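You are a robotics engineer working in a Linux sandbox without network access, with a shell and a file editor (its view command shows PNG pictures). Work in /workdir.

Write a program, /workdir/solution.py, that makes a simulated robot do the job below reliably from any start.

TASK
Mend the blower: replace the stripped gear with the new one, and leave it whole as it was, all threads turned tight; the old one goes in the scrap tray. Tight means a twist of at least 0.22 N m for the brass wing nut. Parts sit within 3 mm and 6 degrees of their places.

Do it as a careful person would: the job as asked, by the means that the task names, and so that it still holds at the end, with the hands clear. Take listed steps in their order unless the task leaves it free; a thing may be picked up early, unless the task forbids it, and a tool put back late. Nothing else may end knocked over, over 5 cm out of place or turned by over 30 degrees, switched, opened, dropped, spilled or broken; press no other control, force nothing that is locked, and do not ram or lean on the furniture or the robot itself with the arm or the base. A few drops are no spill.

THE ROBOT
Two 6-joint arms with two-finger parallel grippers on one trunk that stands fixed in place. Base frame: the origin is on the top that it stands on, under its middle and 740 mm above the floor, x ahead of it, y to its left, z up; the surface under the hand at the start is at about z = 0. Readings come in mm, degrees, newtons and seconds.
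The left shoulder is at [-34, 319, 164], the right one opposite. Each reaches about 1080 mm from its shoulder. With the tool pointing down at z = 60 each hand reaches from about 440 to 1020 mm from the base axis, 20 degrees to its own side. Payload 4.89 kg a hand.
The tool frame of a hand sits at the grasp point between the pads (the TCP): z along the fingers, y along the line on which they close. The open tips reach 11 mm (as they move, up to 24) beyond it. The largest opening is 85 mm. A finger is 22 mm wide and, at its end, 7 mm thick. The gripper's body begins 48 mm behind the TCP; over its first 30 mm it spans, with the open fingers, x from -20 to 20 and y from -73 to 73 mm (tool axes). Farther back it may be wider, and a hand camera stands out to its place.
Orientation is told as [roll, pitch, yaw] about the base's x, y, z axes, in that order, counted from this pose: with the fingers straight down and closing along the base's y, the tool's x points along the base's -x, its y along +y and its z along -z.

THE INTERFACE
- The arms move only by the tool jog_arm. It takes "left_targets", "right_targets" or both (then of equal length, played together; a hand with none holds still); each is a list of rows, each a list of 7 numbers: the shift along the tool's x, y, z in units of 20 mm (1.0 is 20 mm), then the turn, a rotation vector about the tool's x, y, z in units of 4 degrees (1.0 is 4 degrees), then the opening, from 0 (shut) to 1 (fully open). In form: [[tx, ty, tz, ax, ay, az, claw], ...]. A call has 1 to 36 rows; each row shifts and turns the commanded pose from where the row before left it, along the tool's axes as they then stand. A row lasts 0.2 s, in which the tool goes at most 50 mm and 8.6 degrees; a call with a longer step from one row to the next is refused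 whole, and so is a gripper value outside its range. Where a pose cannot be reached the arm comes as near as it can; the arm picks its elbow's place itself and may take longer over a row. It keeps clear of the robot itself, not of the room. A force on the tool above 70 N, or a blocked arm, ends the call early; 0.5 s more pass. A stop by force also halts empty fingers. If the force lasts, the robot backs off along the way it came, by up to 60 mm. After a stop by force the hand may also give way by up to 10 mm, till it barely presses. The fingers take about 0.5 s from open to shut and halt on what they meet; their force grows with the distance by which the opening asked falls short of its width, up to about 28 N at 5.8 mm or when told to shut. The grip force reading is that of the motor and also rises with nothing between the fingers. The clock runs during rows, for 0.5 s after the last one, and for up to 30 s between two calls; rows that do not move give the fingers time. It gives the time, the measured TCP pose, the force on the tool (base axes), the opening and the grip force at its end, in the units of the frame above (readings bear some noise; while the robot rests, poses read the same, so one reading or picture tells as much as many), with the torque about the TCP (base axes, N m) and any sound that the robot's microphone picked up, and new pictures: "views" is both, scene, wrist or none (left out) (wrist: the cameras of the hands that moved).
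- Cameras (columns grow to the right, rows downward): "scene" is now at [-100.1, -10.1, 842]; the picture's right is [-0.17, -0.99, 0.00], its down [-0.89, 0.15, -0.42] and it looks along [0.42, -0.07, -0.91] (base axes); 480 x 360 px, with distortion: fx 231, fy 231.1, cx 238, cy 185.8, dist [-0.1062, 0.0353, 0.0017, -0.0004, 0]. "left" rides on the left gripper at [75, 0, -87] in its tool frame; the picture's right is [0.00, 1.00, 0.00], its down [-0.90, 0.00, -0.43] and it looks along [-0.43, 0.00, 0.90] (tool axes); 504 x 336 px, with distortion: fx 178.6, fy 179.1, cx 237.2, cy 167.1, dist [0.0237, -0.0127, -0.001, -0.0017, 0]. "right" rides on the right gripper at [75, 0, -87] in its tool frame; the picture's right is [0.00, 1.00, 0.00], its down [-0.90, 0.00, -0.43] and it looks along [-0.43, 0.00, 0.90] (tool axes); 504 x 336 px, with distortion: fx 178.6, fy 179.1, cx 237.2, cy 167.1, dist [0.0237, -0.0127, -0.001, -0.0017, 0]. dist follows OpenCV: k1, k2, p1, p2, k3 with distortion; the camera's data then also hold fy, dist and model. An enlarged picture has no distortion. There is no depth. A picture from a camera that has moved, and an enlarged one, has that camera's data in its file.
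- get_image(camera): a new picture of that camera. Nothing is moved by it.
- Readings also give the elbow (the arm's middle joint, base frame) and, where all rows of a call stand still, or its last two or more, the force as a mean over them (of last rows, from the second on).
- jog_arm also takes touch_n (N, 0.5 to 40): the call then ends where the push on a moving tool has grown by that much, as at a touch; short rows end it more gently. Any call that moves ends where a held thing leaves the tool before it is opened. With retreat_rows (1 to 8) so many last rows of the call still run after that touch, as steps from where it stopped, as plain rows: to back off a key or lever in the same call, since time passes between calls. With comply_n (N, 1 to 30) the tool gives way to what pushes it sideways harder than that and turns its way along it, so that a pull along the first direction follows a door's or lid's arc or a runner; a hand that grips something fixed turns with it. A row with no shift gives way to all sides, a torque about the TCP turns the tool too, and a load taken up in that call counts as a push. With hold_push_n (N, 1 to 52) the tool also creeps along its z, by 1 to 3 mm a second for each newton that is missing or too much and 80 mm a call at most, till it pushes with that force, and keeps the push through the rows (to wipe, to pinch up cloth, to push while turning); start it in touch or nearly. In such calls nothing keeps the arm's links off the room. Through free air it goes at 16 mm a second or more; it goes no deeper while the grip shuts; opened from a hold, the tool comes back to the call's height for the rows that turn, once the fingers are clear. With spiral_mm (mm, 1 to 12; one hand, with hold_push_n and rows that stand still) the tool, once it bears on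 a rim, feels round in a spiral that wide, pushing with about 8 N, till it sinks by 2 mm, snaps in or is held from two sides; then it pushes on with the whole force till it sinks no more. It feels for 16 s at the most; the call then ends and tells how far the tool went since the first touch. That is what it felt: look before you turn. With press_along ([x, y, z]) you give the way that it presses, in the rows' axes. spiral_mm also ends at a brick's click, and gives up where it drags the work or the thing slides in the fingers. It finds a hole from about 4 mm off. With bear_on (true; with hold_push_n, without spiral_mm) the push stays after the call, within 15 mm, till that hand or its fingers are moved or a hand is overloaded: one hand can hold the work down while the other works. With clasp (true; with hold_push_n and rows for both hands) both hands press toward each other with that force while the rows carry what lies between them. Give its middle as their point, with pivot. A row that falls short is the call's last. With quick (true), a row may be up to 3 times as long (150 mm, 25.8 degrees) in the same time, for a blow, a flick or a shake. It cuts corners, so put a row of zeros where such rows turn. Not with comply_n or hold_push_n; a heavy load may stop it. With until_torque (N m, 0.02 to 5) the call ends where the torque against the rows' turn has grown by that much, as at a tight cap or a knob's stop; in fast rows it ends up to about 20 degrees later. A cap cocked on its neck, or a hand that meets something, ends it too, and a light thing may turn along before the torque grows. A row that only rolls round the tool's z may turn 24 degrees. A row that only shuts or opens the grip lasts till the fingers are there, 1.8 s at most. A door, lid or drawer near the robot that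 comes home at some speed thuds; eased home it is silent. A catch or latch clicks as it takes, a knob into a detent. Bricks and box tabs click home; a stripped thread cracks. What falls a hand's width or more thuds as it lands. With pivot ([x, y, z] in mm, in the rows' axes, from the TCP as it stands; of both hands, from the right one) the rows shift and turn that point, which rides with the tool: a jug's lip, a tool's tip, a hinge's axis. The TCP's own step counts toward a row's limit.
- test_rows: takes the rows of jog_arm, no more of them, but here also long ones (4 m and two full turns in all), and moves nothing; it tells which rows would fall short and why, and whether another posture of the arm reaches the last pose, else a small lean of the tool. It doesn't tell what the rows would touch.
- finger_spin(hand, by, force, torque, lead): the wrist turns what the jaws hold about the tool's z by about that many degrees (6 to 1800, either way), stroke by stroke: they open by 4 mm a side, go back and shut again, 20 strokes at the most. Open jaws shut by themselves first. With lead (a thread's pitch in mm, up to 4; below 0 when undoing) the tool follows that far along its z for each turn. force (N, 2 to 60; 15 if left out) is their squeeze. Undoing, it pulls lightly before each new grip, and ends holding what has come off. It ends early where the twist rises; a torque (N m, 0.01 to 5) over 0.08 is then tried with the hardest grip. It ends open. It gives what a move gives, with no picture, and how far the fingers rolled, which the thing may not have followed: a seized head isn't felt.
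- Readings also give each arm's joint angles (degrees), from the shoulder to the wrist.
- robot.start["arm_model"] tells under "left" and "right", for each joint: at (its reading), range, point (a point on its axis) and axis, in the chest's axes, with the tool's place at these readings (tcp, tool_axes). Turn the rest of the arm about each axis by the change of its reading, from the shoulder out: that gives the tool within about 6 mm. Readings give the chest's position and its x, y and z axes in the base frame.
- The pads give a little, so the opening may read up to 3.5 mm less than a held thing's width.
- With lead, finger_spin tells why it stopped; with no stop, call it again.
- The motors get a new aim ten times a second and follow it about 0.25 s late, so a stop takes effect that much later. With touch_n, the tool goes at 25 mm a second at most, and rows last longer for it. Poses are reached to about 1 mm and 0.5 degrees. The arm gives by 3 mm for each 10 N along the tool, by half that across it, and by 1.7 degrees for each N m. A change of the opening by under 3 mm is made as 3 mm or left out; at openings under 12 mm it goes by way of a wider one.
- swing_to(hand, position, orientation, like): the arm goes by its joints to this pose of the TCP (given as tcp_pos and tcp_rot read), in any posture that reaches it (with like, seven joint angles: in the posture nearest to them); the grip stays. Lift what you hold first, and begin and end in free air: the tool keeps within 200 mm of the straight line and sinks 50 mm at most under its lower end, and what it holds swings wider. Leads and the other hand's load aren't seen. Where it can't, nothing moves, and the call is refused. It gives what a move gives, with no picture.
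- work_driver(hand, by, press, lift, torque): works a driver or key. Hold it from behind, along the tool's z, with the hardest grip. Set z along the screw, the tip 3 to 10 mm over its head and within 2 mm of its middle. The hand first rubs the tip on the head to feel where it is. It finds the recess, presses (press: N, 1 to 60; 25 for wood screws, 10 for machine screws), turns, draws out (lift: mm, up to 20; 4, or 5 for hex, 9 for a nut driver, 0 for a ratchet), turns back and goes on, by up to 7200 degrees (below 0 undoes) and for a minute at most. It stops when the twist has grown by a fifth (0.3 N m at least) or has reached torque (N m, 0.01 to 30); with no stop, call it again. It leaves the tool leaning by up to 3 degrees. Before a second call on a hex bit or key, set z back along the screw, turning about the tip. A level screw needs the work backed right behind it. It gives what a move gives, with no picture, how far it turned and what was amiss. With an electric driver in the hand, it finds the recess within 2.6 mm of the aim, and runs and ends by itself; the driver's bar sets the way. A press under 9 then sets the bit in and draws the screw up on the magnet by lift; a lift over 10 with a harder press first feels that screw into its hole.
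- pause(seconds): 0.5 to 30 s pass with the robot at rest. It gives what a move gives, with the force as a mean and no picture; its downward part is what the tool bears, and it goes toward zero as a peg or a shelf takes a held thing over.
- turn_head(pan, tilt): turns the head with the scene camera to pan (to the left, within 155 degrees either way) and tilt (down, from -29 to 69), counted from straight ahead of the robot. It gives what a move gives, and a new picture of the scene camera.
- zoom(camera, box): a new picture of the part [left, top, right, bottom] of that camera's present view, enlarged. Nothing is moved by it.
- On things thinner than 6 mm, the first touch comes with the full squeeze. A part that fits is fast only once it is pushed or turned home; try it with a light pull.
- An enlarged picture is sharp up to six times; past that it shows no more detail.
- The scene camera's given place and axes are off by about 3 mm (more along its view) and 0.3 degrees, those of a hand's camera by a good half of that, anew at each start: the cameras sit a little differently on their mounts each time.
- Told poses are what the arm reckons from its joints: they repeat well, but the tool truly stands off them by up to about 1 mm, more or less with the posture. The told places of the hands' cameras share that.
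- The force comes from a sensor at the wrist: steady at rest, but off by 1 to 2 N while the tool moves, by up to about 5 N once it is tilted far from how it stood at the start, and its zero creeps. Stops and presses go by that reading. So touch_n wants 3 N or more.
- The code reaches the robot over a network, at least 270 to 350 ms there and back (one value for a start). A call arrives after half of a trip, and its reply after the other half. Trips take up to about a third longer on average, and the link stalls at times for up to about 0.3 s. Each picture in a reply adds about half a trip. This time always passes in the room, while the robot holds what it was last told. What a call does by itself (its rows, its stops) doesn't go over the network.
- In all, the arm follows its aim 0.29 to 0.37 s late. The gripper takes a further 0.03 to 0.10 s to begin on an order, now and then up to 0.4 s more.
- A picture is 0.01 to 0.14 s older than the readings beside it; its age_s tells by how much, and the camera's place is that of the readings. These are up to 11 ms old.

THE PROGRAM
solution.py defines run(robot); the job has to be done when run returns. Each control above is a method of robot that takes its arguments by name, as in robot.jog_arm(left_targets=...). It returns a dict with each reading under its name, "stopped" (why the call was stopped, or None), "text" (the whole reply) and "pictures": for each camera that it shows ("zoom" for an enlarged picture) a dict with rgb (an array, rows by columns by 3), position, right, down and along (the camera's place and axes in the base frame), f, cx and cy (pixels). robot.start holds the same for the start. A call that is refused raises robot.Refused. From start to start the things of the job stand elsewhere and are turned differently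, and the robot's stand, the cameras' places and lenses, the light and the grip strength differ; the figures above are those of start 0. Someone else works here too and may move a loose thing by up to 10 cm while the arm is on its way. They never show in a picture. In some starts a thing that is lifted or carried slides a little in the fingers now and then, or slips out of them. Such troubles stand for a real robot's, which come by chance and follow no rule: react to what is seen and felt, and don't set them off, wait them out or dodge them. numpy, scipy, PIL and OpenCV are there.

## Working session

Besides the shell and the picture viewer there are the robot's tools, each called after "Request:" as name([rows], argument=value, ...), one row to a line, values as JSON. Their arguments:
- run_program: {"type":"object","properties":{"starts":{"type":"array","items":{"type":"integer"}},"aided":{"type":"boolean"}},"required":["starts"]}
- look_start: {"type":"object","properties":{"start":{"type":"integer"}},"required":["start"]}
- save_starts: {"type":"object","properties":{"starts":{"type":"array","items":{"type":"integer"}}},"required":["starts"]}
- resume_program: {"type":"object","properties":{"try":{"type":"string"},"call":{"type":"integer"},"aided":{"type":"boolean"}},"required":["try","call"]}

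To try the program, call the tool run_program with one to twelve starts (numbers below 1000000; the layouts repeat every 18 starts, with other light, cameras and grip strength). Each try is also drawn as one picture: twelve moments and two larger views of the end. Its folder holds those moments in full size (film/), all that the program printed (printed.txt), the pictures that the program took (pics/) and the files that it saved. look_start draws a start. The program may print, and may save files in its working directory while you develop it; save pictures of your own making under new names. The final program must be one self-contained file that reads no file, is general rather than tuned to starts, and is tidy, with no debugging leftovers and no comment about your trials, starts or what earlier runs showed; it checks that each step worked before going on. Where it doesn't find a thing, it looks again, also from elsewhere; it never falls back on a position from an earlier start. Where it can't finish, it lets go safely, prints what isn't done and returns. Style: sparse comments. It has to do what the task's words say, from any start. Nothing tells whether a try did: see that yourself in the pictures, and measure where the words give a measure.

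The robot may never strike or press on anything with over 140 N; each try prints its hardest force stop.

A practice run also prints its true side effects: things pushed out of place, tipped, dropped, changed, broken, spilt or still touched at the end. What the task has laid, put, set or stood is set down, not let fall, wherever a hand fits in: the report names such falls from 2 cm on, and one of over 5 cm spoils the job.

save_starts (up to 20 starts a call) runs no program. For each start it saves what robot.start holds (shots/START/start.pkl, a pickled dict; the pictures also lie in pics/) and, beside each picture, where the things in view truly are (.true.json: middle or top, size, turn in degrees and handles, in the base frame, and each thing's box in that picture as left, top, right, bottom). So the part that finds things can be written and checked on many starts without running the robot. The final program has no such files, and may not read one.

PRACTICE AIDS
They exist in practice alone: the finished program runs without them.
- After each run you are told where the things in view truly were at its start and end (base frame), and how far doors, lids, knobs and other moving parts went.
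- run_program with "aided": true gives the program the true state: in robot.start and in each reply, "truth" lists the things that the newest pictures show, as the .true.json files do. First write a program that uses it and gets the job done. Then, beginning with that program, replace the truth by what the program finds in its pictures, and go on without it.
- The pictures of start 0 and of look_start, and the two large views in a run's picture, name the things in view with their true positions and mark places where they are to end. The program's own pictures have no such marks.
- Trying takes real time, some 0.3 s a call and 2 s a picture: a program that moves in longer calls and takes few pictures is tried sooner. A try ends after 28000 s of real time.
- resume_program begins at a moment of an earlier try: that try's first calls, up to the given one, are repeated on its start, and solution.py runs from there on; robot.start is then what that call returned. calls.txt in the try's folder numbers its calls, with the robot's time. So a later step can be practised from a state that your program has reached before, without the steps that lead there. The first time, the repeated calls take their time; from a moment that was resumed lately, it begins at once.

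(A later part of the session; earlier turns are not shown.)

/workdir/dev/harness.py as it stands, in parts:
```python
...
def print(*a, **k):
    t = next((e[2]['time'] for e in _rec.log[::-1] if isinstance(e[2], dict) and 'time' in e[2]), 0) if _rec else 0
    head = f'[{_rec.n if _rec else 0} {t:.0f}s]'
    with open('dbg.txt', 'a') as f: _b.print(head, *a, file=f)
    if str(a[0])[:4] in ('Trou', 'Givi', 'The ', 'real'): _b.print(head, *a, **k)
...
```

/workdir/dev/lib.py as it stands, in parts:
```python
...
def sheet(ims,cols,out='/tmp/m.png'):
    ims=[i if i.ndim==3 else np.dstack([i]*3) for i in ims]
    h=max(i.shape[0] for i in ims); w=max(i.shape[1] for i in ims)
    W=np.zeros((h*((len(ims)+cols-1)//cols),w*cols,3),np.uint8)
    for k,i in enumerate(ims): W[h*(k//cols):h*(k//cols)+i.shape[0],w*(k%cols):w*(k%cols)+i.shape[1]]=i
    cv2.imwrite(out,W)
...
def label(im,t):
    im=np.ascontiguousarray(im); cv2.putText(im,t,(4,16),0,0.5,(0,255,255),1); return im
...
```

Request:
run_program(starts=[369,370,371,372,373,374,375,376,377,378,379,380])

```text
start 369: the program ran to its end; ended at 755 s after 322 calls; force stops 0; side effects: none; picture: runs/046_start369/film.png
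truly, at the start (base frame, mm): blower housing middle [320.0, -241.0, 58.0], turned -135.0 degrees; new gear middle [202.0, -371.0, 13.0], turned -96.0 degrees; crank wheel middle [262.0, -290.0, 97.0], turned -135.0 degrees; gear cover middle [289.0, -263.0, 92.0], turned -135.0 degrees; hand crank middle [232.0, -321.0, 153.0], turned -135.0 degrees; brass wing nut middle [303.0, -249.0, 113.0], turned -135.0 degrees; scrap tray top [277.0, 270.0, 4.0], turned -90.0 degrees; leaflet middle [607.0, -373.0, 133.0], turned -83.0 degrees
truly, at the end (base frame, mm): blower housing middle [320.0, -241.0, 58.0], turned -135.0 degrees; fan pinion middle [329.0, -222.0, 67.0], turned -135.0 degrees; new gear middle [303.0, -249.0, 67.0], turned -75.0 degrees; crank wheel middle [262.0, -290.0, 97.0], turned -135.0 degrees; gear cover middle [288.0, -263.0, 92.0], turned -135.0 degrees; hand crank middle [231.0, -320.0, 153.0], turned -135.0 degrees; brass wing nut middle [302.0, -249.0, 112.0], turned 9.0 degrees; stripped gear middle [278.0, 292.0, 17.0], turned -110.0 degrees; scrap tray top [277.0, 270.0, 4.0], turned -90.0 degrees
Trouble: the cover has slipped out.
The blower is mended.

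start 370: the program ran to its end; ended at 769 s after 322 calls; force stops 0; side effects: none; picture: runs/046_start370/film.png
truly, at the start (base frame, mm): blower housing middle [223.0, 28.0, 58.0], turned -87.0 degrees; new gear middle [262.0, -504.0, 13.0], turned -90.0 degrees; gear cover middle [219.0, -11.0, 92.0], turned -87.0 degrees; hand crank middle [223.0, -91.0, 153.0], turned -87.0 degrees; brass wing nut middle [217.0, 9.0, 113.0], turned -87.0 degrees; scrap tray top [177.0, 270.0, 4.0], turned -90.0 degrees; leaflet middle [441.0, -450.0, 133.0], turned -92.0 degrees
truly, at the end (base frame, mm): blower housing middle [223.0, 28.0, 58.0], turned -87.0 degrees; new gear middle [217.0, 10.0, 67.0], turned -87.0 degrees; crank wheel middle [221.0, -48.0, 97.0], turned -87.0 degrees; gear cover middle [219.0, -11.0, 92.0], turned -87.0 degrees; hand crank middle [223.0, -91.0, 153.0], turned -87.0 degrees; brass wing nut middle [217.0, 9.0, 112.0], turned -122.0 degrees; stripped gear middle [178.0, 248.0, 17.0], turned -111.0 degrees; scrap tray top [177.0, 270.0, 4.0], turned -90.0 degrees
The blower is mended.

start 371: the program ran to its end; ended at 736 s after 324 calls; force stops 0; side effects: none; picture: runs/046_start371/film.png
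truly, at the start (base frame, mm): blower housing middle [262.0, -263.0, 58.0], turned -107.0 degrees; new gear middle [304.0, -390.0, 13.0], turned -70.0 degrees; crank wheel middle [233.0, -334.0, 97.0], turned -107.0 degrees; gear cover middle [244.0, -298.0, 92.0], turned -107.0 degrees; hand crank middle [221.0, -375.0, 153.0], turned -107.0 degrees; brass wing nut middle [250.0, -279.0, 113.0], turned -107.0 degrees; scrap tray top [204.0, 21.0, 4.0], turned -106.0 degrees; leaflet middle [593.0, -47.0, 133.0], turned -34.0 degrees
truly, at the end (base frame, mm): blower housing middle [262.0, -263.0, 58.0], turned -107.0 degrees; new gear middle [250.0, -278.0, 67.0], turned -174.0 degrees; crank wheel middle [233.0, -334.0, 97.0], turned -103.0 degrees; gear cover middle [244.0, -298.0, 92.0], turned -107.0 degrees; hand crank middle [223.0, -376.0, 153.0], turned -103.0 degrees; brass wing nut middle [250.0, -279.0, 112.0], turned 38.0 degrees; stripped gear middle [208.0, 43.0, 17.0], turned -46.0 degrees; scrap tray top [204.0, 21.0, 4.0], turned -106.0 degrees
The blower is mended.

start 372: the program ran to its end; ended at 740 s after 303 calls; force stops 0; side effects: none; picture: runs/046_start372/film.png
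truly, at the start (base frame, mm): blower housing middle [202.0, -135.0, 58.0], turned -55.0 degrees; new gear middle [296.0, -378.0, 13.0], turned -104.0 degrees; crank wheel middle [240.0, -201.0, 97.0], turned -55.0 degrees; gear cover middle [218.0, -170.0, 92.0], turned -55.0 degrees; hand crank middle [265.0, -236.0, 153.0], turned -55.0 degrees; brass wing nut middle [207.0, -154.0, 113.0], turned -55.0 degrees; scrap tray top [277.0, 270.0, 4.0], turned -90.0 degrees; leaflet middle [522.0, -412.0, 133.0], turned -82.0 degrees
truly, at the end (base frame, mm): blower housing middle [202.0, -135.0, 58.0], turned -55.0 degrees; crank wheel middle [240.0, -200.0, 97.0], turned -55.0 degrees; gear cover middle [218.0, -169.0, 92.0], turned -54.0 degrees; hand crank middle [265.0, -235.0, 153.0], turned -55.0 degrees; brass wing nut middle [207.0, -154.0, 112.0], turned 94.0 degrees; stripped gear middle [275.0, 249.0, 17.0], turned -30.0 degrees; scrap tray top [277.0, 270.0, 4.0], turned -90.0 degrees
Trouble: the cover has slipped out.
The blower is mended.

start 373: the program ran to its end; ended at 778 s after 321 calls; force stops 0; side effects: none; picture: runs/046_start373/film.png
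truly, at the start (base frame, mm): blower housing middle [275.0, 140.0, 58.0], turned -118.0 degrees; new gear middle [168.0, -341.0, 13.0], turned -97.0 degrees; gear cover middle [251.0, 110.0, 92.0], turned -118.0 degrees; hand crank middle [213.0, 39.0, 153.0], turned -118.0 degrees; brass wing nut middle [260.0, 127.0, 113.0], turned -118.0 degrees; scrap tray top [277.0, 420.0, 4.0], turned -90.0 degrees; leaflet middle [621.0, -185.0, 133.0], turned -91.0 degrees; scrap tray middle [277.0, 420.0, 12.0], turned -90.0 degrees
truly, at the end (base frame, mm): blower housing middle [275.0, 140.0, 58.0], turned -118.0 degrees; new gear middle [261.0, 127.0, 67.0], turned -158.0 degrees; crank wheel middle [233.0, 76.0, 97.0], turned -118.0 degrees; gear cover middle [251.0, 109.0, 92.0], turned -118.0 degrees; hand crank middle [213.0, 38.0, 153.0], turned -118.0 degrees; brass wing nut middle [261.0, 127.0, 112.0], turned -150.0 degrees; stripped gear middle [278.0, 396.0, 17.0], turned -110.0 degrees; scrap tray top [277.0, 420.0, 4.0], turned -90.0 degrees
Trouble: the new gear has slipped out.
The blower is mended.

start 374: the program ran to its end; ended at 809 s after 342 calls; force stops 0; side effects: none; picture: runs/046_start374/film.png
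truly, at the start (base frame, mm): blower housing middle [182.0, -194.0, 58.0], turned -36.0 degrees; new gear middle [292.0, -302.0, 13.0], turned -85.0 degrees; crank wheel middle [239.0, -244.0, 97.0], turned -36.0 degrees; gear cover middle [209.0, -222.0, 92.0], turned -36.0 degrees; hand crank middle [274.0, -269.0, 153.0], turned -36.0 degrees; brass wing nut middle [193.0, -210.0, 113.0], turned -36.0 degrees; scrap tray top [277.0, 370.0, 4.0], turned -90.0 degrees; leaflet middle [556.0, -351.0, 133.0], turned -102.0 degrees
truly, at the end (base frame, mm): blower housing middle [182.0, -194.0, 58.0], turned -36.0 degrees; new gear middle [193.0, -210.0, 67.0], turned -75.0 degrees; crank wheel middle [239.0, -244.0, 97.0], turned -36.0 degrees; gear cover middle [209.0, -222.0, 92.0], turned -36.0 degrees; hand crank middle [274.0, -269.0, 153.0], turned -36.0 degrees; brass wing nut middle [193.0, -210.0, 112.0], turned -66.0 degrees; stripped gear middle [278.0, 391.0, 17.0], turned 50.0 degrees; scrap tray top [277.0, 370.0, 4.0], turned -90.0 degrees
Trouble: the stripped gear has slipped out.
Trouble: the new gear is not where it was.
The blower is mended.

start 375: the program ran to its end; ended at 717 s after 287 calls; force stops 0; side effects: none; picture: runs/046_start375/film.png
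truly, at the start (base frame, mm): blower housing middle [235.0, -116.0, 58.0], turned -49.0 degrees; new gear middle [285.0, -354.0, 13.0], turned -90.0 degrees; crank wheel middle [280.0, -177.0, 97.0], turned -40.0 degrees; gear cover middle [255.0, -149.0, 92.0], turned -49.0 degrees; hand crank middle [314.0, -205.0, 153.0], turned -40.0 degrees; brass wing nut middle [242.0, -134.0, 113.0], turned -49.0 degrees; scrap tray top [296.0, 132.0, 4.0], turned 180.0 degrees; leaflet middle [622.0, -238.0, 133.0], turned -93.0 degrees; scrap tray middle [296.0, 132.0, 12.0], turned 180.0 degrees
truly, at the end (base frame, mm): blower housing middle [235.0, -116.0, 58.0], turned -49.0 degrees; new gear middle [242.0, -134.0, 67.0], turned -63.0 degrees; crank wheel middle [280.0, -178.0, 97.0], turned -40.0 degrees; gear cover middle [256.0, -150.0, 92.0], turned -49.0 degrees; hand crank middle [313.0, -205.0, 153.0], turned -40.0 degrees; brass wing nut middle [242.0, -134.0, 112.0], turned -82.0 degrees; stripped gear middle [274.0, 134.0, 17.0], turned -60.0 degrees; scrap tray top [296.0, 132.0, 4.0], turned 180.0 degrees
The blower is mended.

start 376: the program ran to its end; ended at 698 s after 298 calls; force stops 0; side effects: none; picture: runs/046_start376/film.png
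truly, at the start (base frame, mm): blower housing middle [191.0, -200.0, 58.0], turned -35.0 degrees; new gear middle [364.0, -338.0, 13.0], turned -76.0 degrees; gear cover middle [219.0, -227.0, 92.0], turned -35.0 degrees; hand crank middle [285.0, -273.0, 153.0], turned -35.0 degrees; brass wing nut middle [203.0, -215.0, 113.0], turned -35.0 degrees; scrap tray top [272.0, 75.0, 4.0], turned -147.0 degrees; leaflet middle [591.0, -277.0, 133.0], turned -105.0 degrees
truly, at the end (base frame, mm): blower housing middle [191.0, -200.0, 58.0], turned -35.0 degrees; new gear middle [203.0, -216.0, 67.0], turned -34.0 degrees; crank wheel middle [250.0, -248.0, 97.0], turned -35.0 degrees; gear cover middle [219.0, -228.0, 92.0], turned -35.0 degrees; hand crank middle [285.0, -273.0, 153.0], turned -35.0 degrees; brass wing nut middle [203.0, -216.0, 112.0], turned -68.0 degrees; stripped gear middle [253.0, 63.0, 17.0], turned -47.0 degrees; scrap tray top [272.0, 75.0, 4.0], turned -147.0 degrees
Trouble: the wing nut has slipped out.
The blower is mended.

start 377: the program ran to its end; ended at 686 s after 293 calls; force stops 0; side effects: none; picture: runs/046_start377/film.png
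truly, at the start (base frame, mm): blower housing middle [214.0, -70.0, 58.0], turned -38.0 degrees; new gear middle [394.0, -208.0, 13.0], turned -60.0 degrees; crank wheel middle [270.0, -122.0, 97.0], turned -38.0 degrees; gear cover middle [240.0, -99.0, 92.0], turned -38.0 degrees; hand crank middle [304.0, -148.0, 153.0], turned -38.0 degrees; brass wing nut middle [224.0, -87.0, 113.0], turned -38.0 degrees; scrap tray top [14.0, 173.0, 4.0], turned 28.0 degrees; leaflet middle [496.0, 47.0, 133.0], turned -41.0 degrees
truly, at the end (base frame, mm): blower housing middle [213.0, -70.0, 58.0], turned -38.0 degrees; new gear middle [224.0, -86.0, 67.0], turned -97.0 degrees; crank wheel middle [270.0, -122.0, 97.0], turned -37.0 degrees; gear cover middle [240.0, -99.0, 92.0], turned -37.0 degrees; hand crank middle [304.0, -148.0, 153.0], turned -37.0 degrees; brass wing nut middle [224.0, -87.0, 112.0], turned -71.0 degrees; stripped gear middle [-6.0, 164.0, 17.0], turned -92.0 degrees; scrap tray top [14.0, 173.0, 4.0], turned 28.0 degrees
The blower is mended.

start 378: the program ran to its end; ended at 667 s after 292 calls; force stops 0; side effects: none; picture: runs/046_start378/film.png
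truly, at the start (base frame, mm): blower housing middle [225.0, -198.0, 58.0], turned -84.0 degrees; new gear middle [290.0, -424.0, 13.0], turned -108.0 degrees; crank wheel middle [226.0, -274.0, 97.0], turned -84.0 degrees; gear cover middle [222.0, -237.0, 92.0], turned -84.0 degrees; hand crank middle [230.0, -317.0, 153.0], turned -84.0 degrees; brass wing nut middle [221.0, -217.0, 113.0], turned -84.0 degrees; scrap tray top [327.0, 320.0, 4.0], turned -90.0 degrees; leaflet middle [598.0, -369.0, 133.0], turned -86.0 degrees
truly, at the end (base frame, mm): blower housing middle [225.0, -198.0, 58.0], turned -84.0 degrees; new gear middle [220.0, -216.0, 67.0], turned -64.0 degrees; crank wheel middle [226.0, -273.0, 97.0], turned -85.0 degrees; gear cover middle [221.0, -236.0, 92.0], turned -84.0 degrees; hand crank middle [230.0, -316.0, 153.0], turned -85.0 degrees; brass wing nut middle [220.0, -216.0, 112.0], turned -118.0 degrees; stripped gear middle [326.0, 298.0, 17.0], turned 10.0 degrees; scrap tray top [327.0, 320.0, 4.0], turned -90.0 degrees
The blower is mended.

start 379: the program ran to its end; ended at 677 s after 290 calls; force stops 0; side effects: none; picture: runs/046_start379/film.png
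truly, at the start (base frame, mm): blower housing middle [307.0, -86.0, 58.0], turned -46.0 degrees; new gear middle [419.0, -315.0, 13.0], turned -43.0 degrees; crank wheel middle [355.0, -145.0, 97.0], turned -46.0 degrees; gear cover middle [329.0, -118.0, 92.0], turned -46.0 degrees; hand crank middle [385.0, -176.0, 153.0], turned -46.0 degrees; brass wing nut middle [315.0, -103.0, 113.0], turned -46.0 degrees; scrap tray top [108.0, 77.0, 4.0], turned -48.0 degrees; leaflet middle [581.0, -25.0, 133.0], turned -41.0 degrees
truly, at the end (base frame, mm): blower housing middle [307.0, -86.0, 58.0], turned -46.0 degrees; new gear middle [315.0, -103.0, 67.0], turned -26.0 degrees; crank wheel middle [355.0, -144.0, 97.0], turned -46.0 degrees; gear cover middle [330.0, -118.0, 92.0], turned -46.0 degrees; hand crank middle [385.0, -175.0, 153.0], turned -46.0 degrees; brass wing nut middle [315.0, -103.0, 112.0], turned 102.0 degrees; stripped gear middle [93.0, 95.0, 17.0], turned -109.0 degrees; scrap tray top [108.0, 77.0, 4.0], turned -48.0 degrees
The blower is mended.

start 380: the program ran to its end; ended at 694 s after 287 calls; force stops 0; side effects: none; picture: runs/046_start380/film.png
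truly, at the start (base frame, mm): blower housing middle [378.0, 157.0, 58.0], turned -143.0 degrees; new gear middle [259.0, -270.0, 13.0], turned -100.0 degrees; crank wheel middle [313.0, 117.0, 97.0], turned -143.0 degrees; gear cover middle [343.0, 140.0, 92.0], turned -143.0 degrees; hand crank middle [278.0, 92.0, 153.0], turned -143.0 degrees; brass wing nut middle [359.0, 152.0, 113.0], turned -143.0 degrees; scrap tray top [327.0, 420.0, 4.0], turned -90.0 degrees; leaflet middle [619.0, -315.0, 133.0], turned -86.0 degrees; scrap tray middle [327.0, 420.0, 12.0], turned -90.0 degrees
truly, at the end (base frame, mm): blower housing middle [378.0, 157.0, 58.0], turned -143.0 degrees; new gear middle [359.0, 152.0, 67.0], turned -82.0 degrees; crank wheel middle [313.0, 117.0, 97.0], turned -143.0 degrees; gear cover middle [343.0, 139.0, 92.0], turned -143.0 degrees; hand crank middle [278.0, 91.0, 153.0], turned -143.0 degrees; brass wing nut middle [359.0, 152.0, 112.0], turned -177.0 degrees; stripped gear middle [328.0, 396.0, 17.0], turned -110.0 degrees; scrap tray top [327.0, 420.0, 4.0], turned -90.0 degrees
The blower is mended.
```

```bash
cd /workdir/dev; python - <<'EOF'
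from lib import *
im=cv2.imread('/workdir/runs/046_start372/film.png'); print(im.shape)
ims=[]
for s in range(369,381):
    d=f'/workdir/runs/046_start{s}/pics/'
    F=sorted(glob.glob(d+'*_zoom.png'))
    a=cv2.imread(F[-2]); a=(255*(a/max(np.percentile(a,99),1)).clip(0,1)**0.7).astype(np.uint8)
    ims.append(label(cv2.resize(a,(450,300)),str(s)))
sheet(ims,4)
EOF
cd /workdir; cmp solution.py runs/046_start380/solution.py && echo same; grep -c dbg solution.py; grep -n "open(\|truth\|pickle" solution.py
```

```text
(1000, 1280, 3)
same
0
```

View /tmp/m.png

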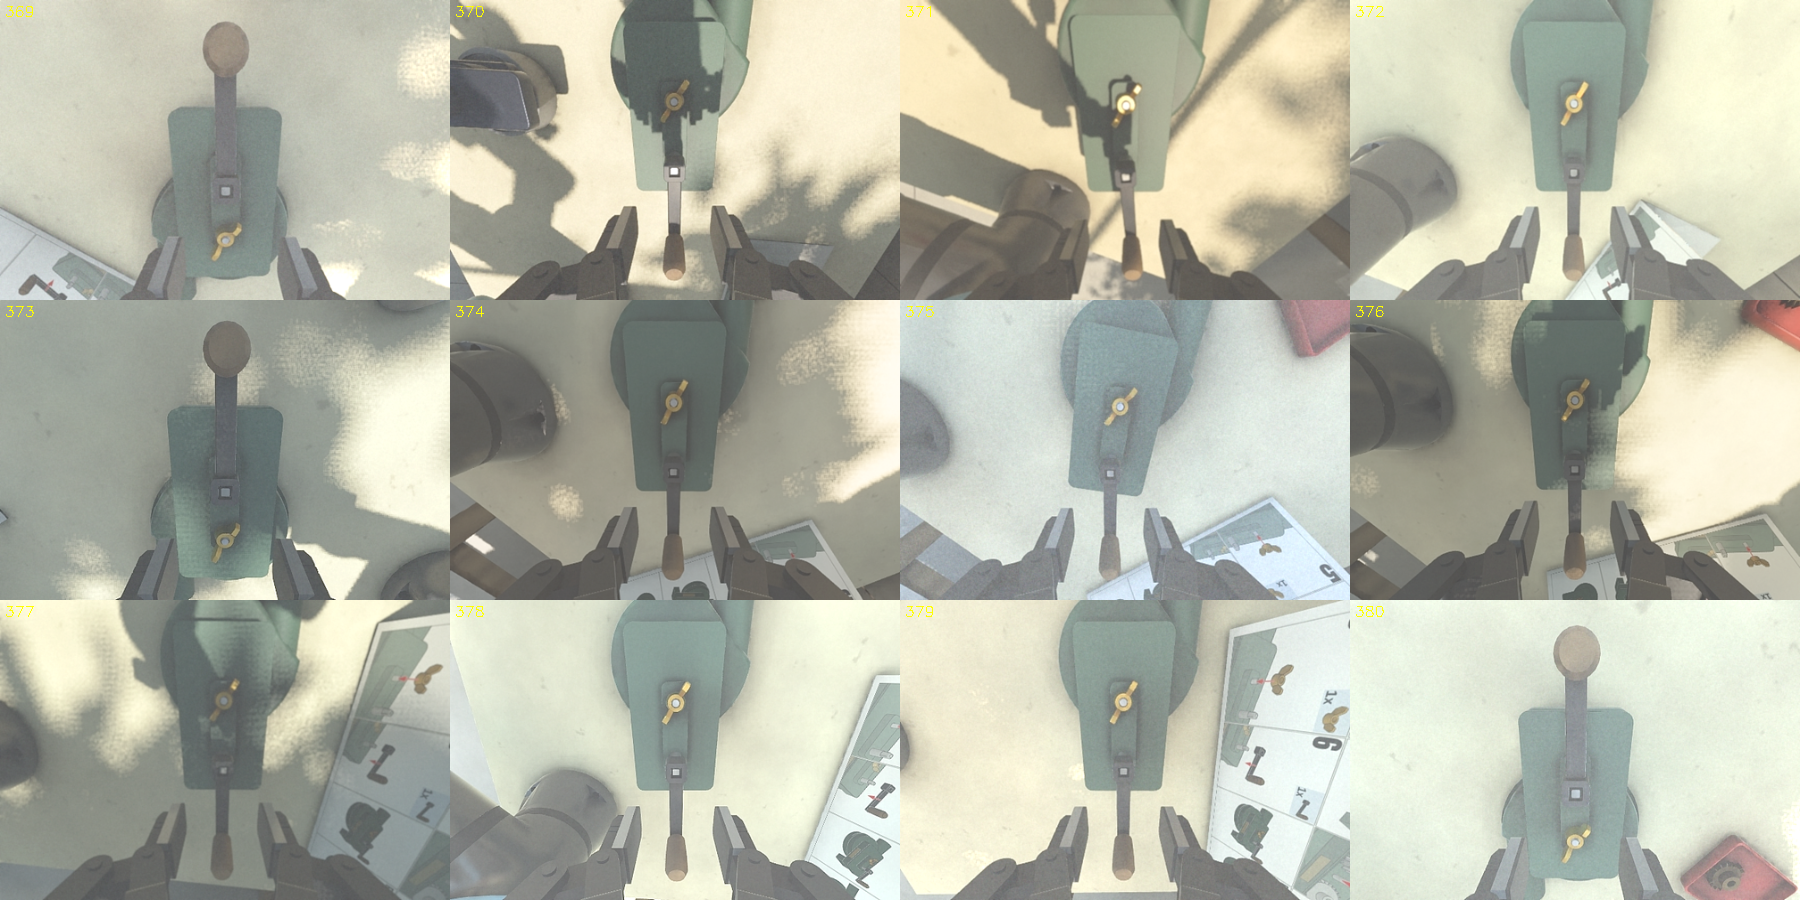

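View /workdir/runs/046_start372/film.png

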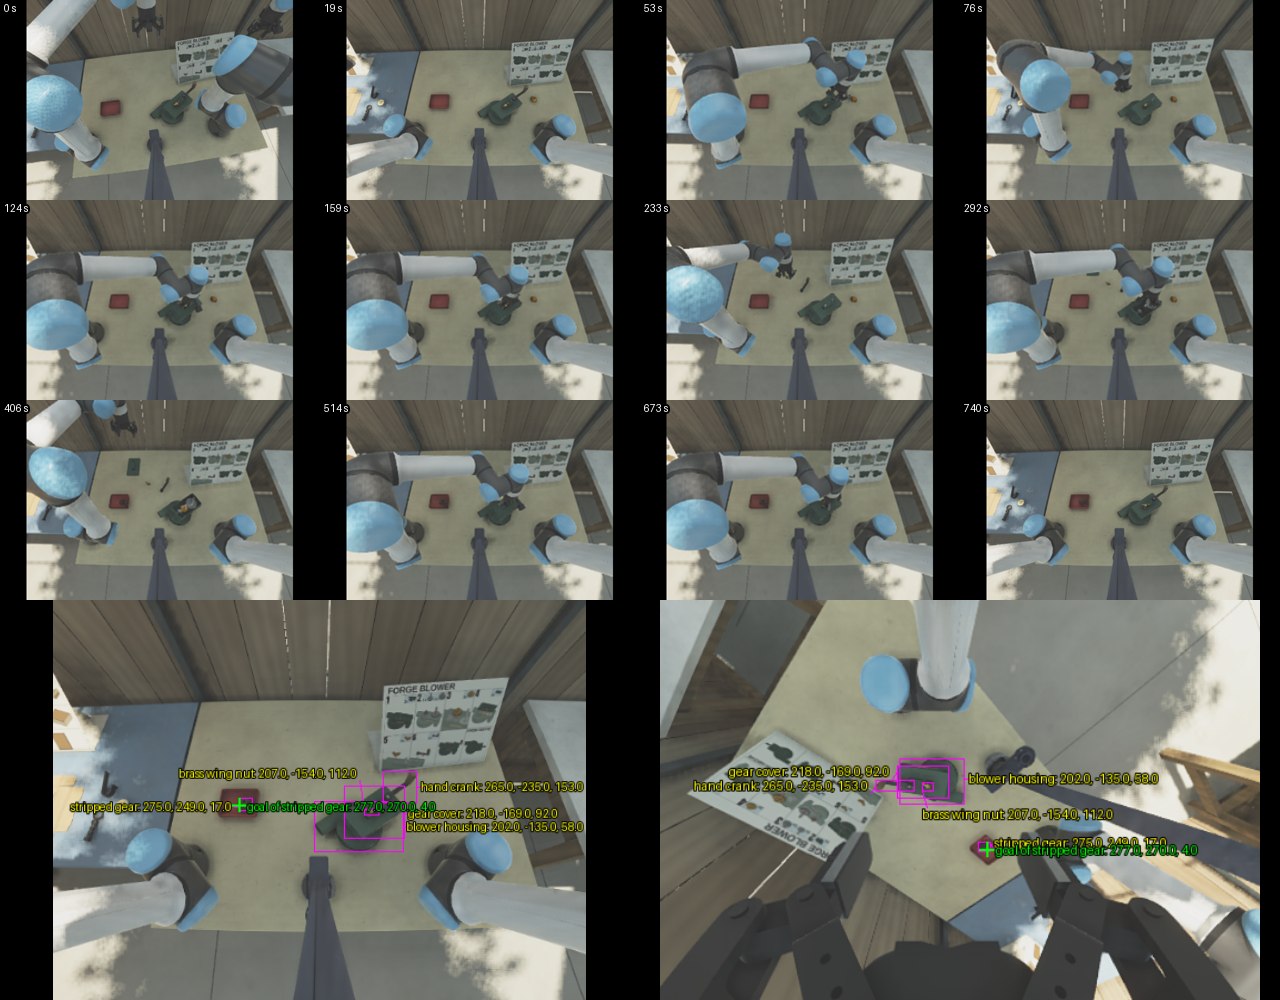

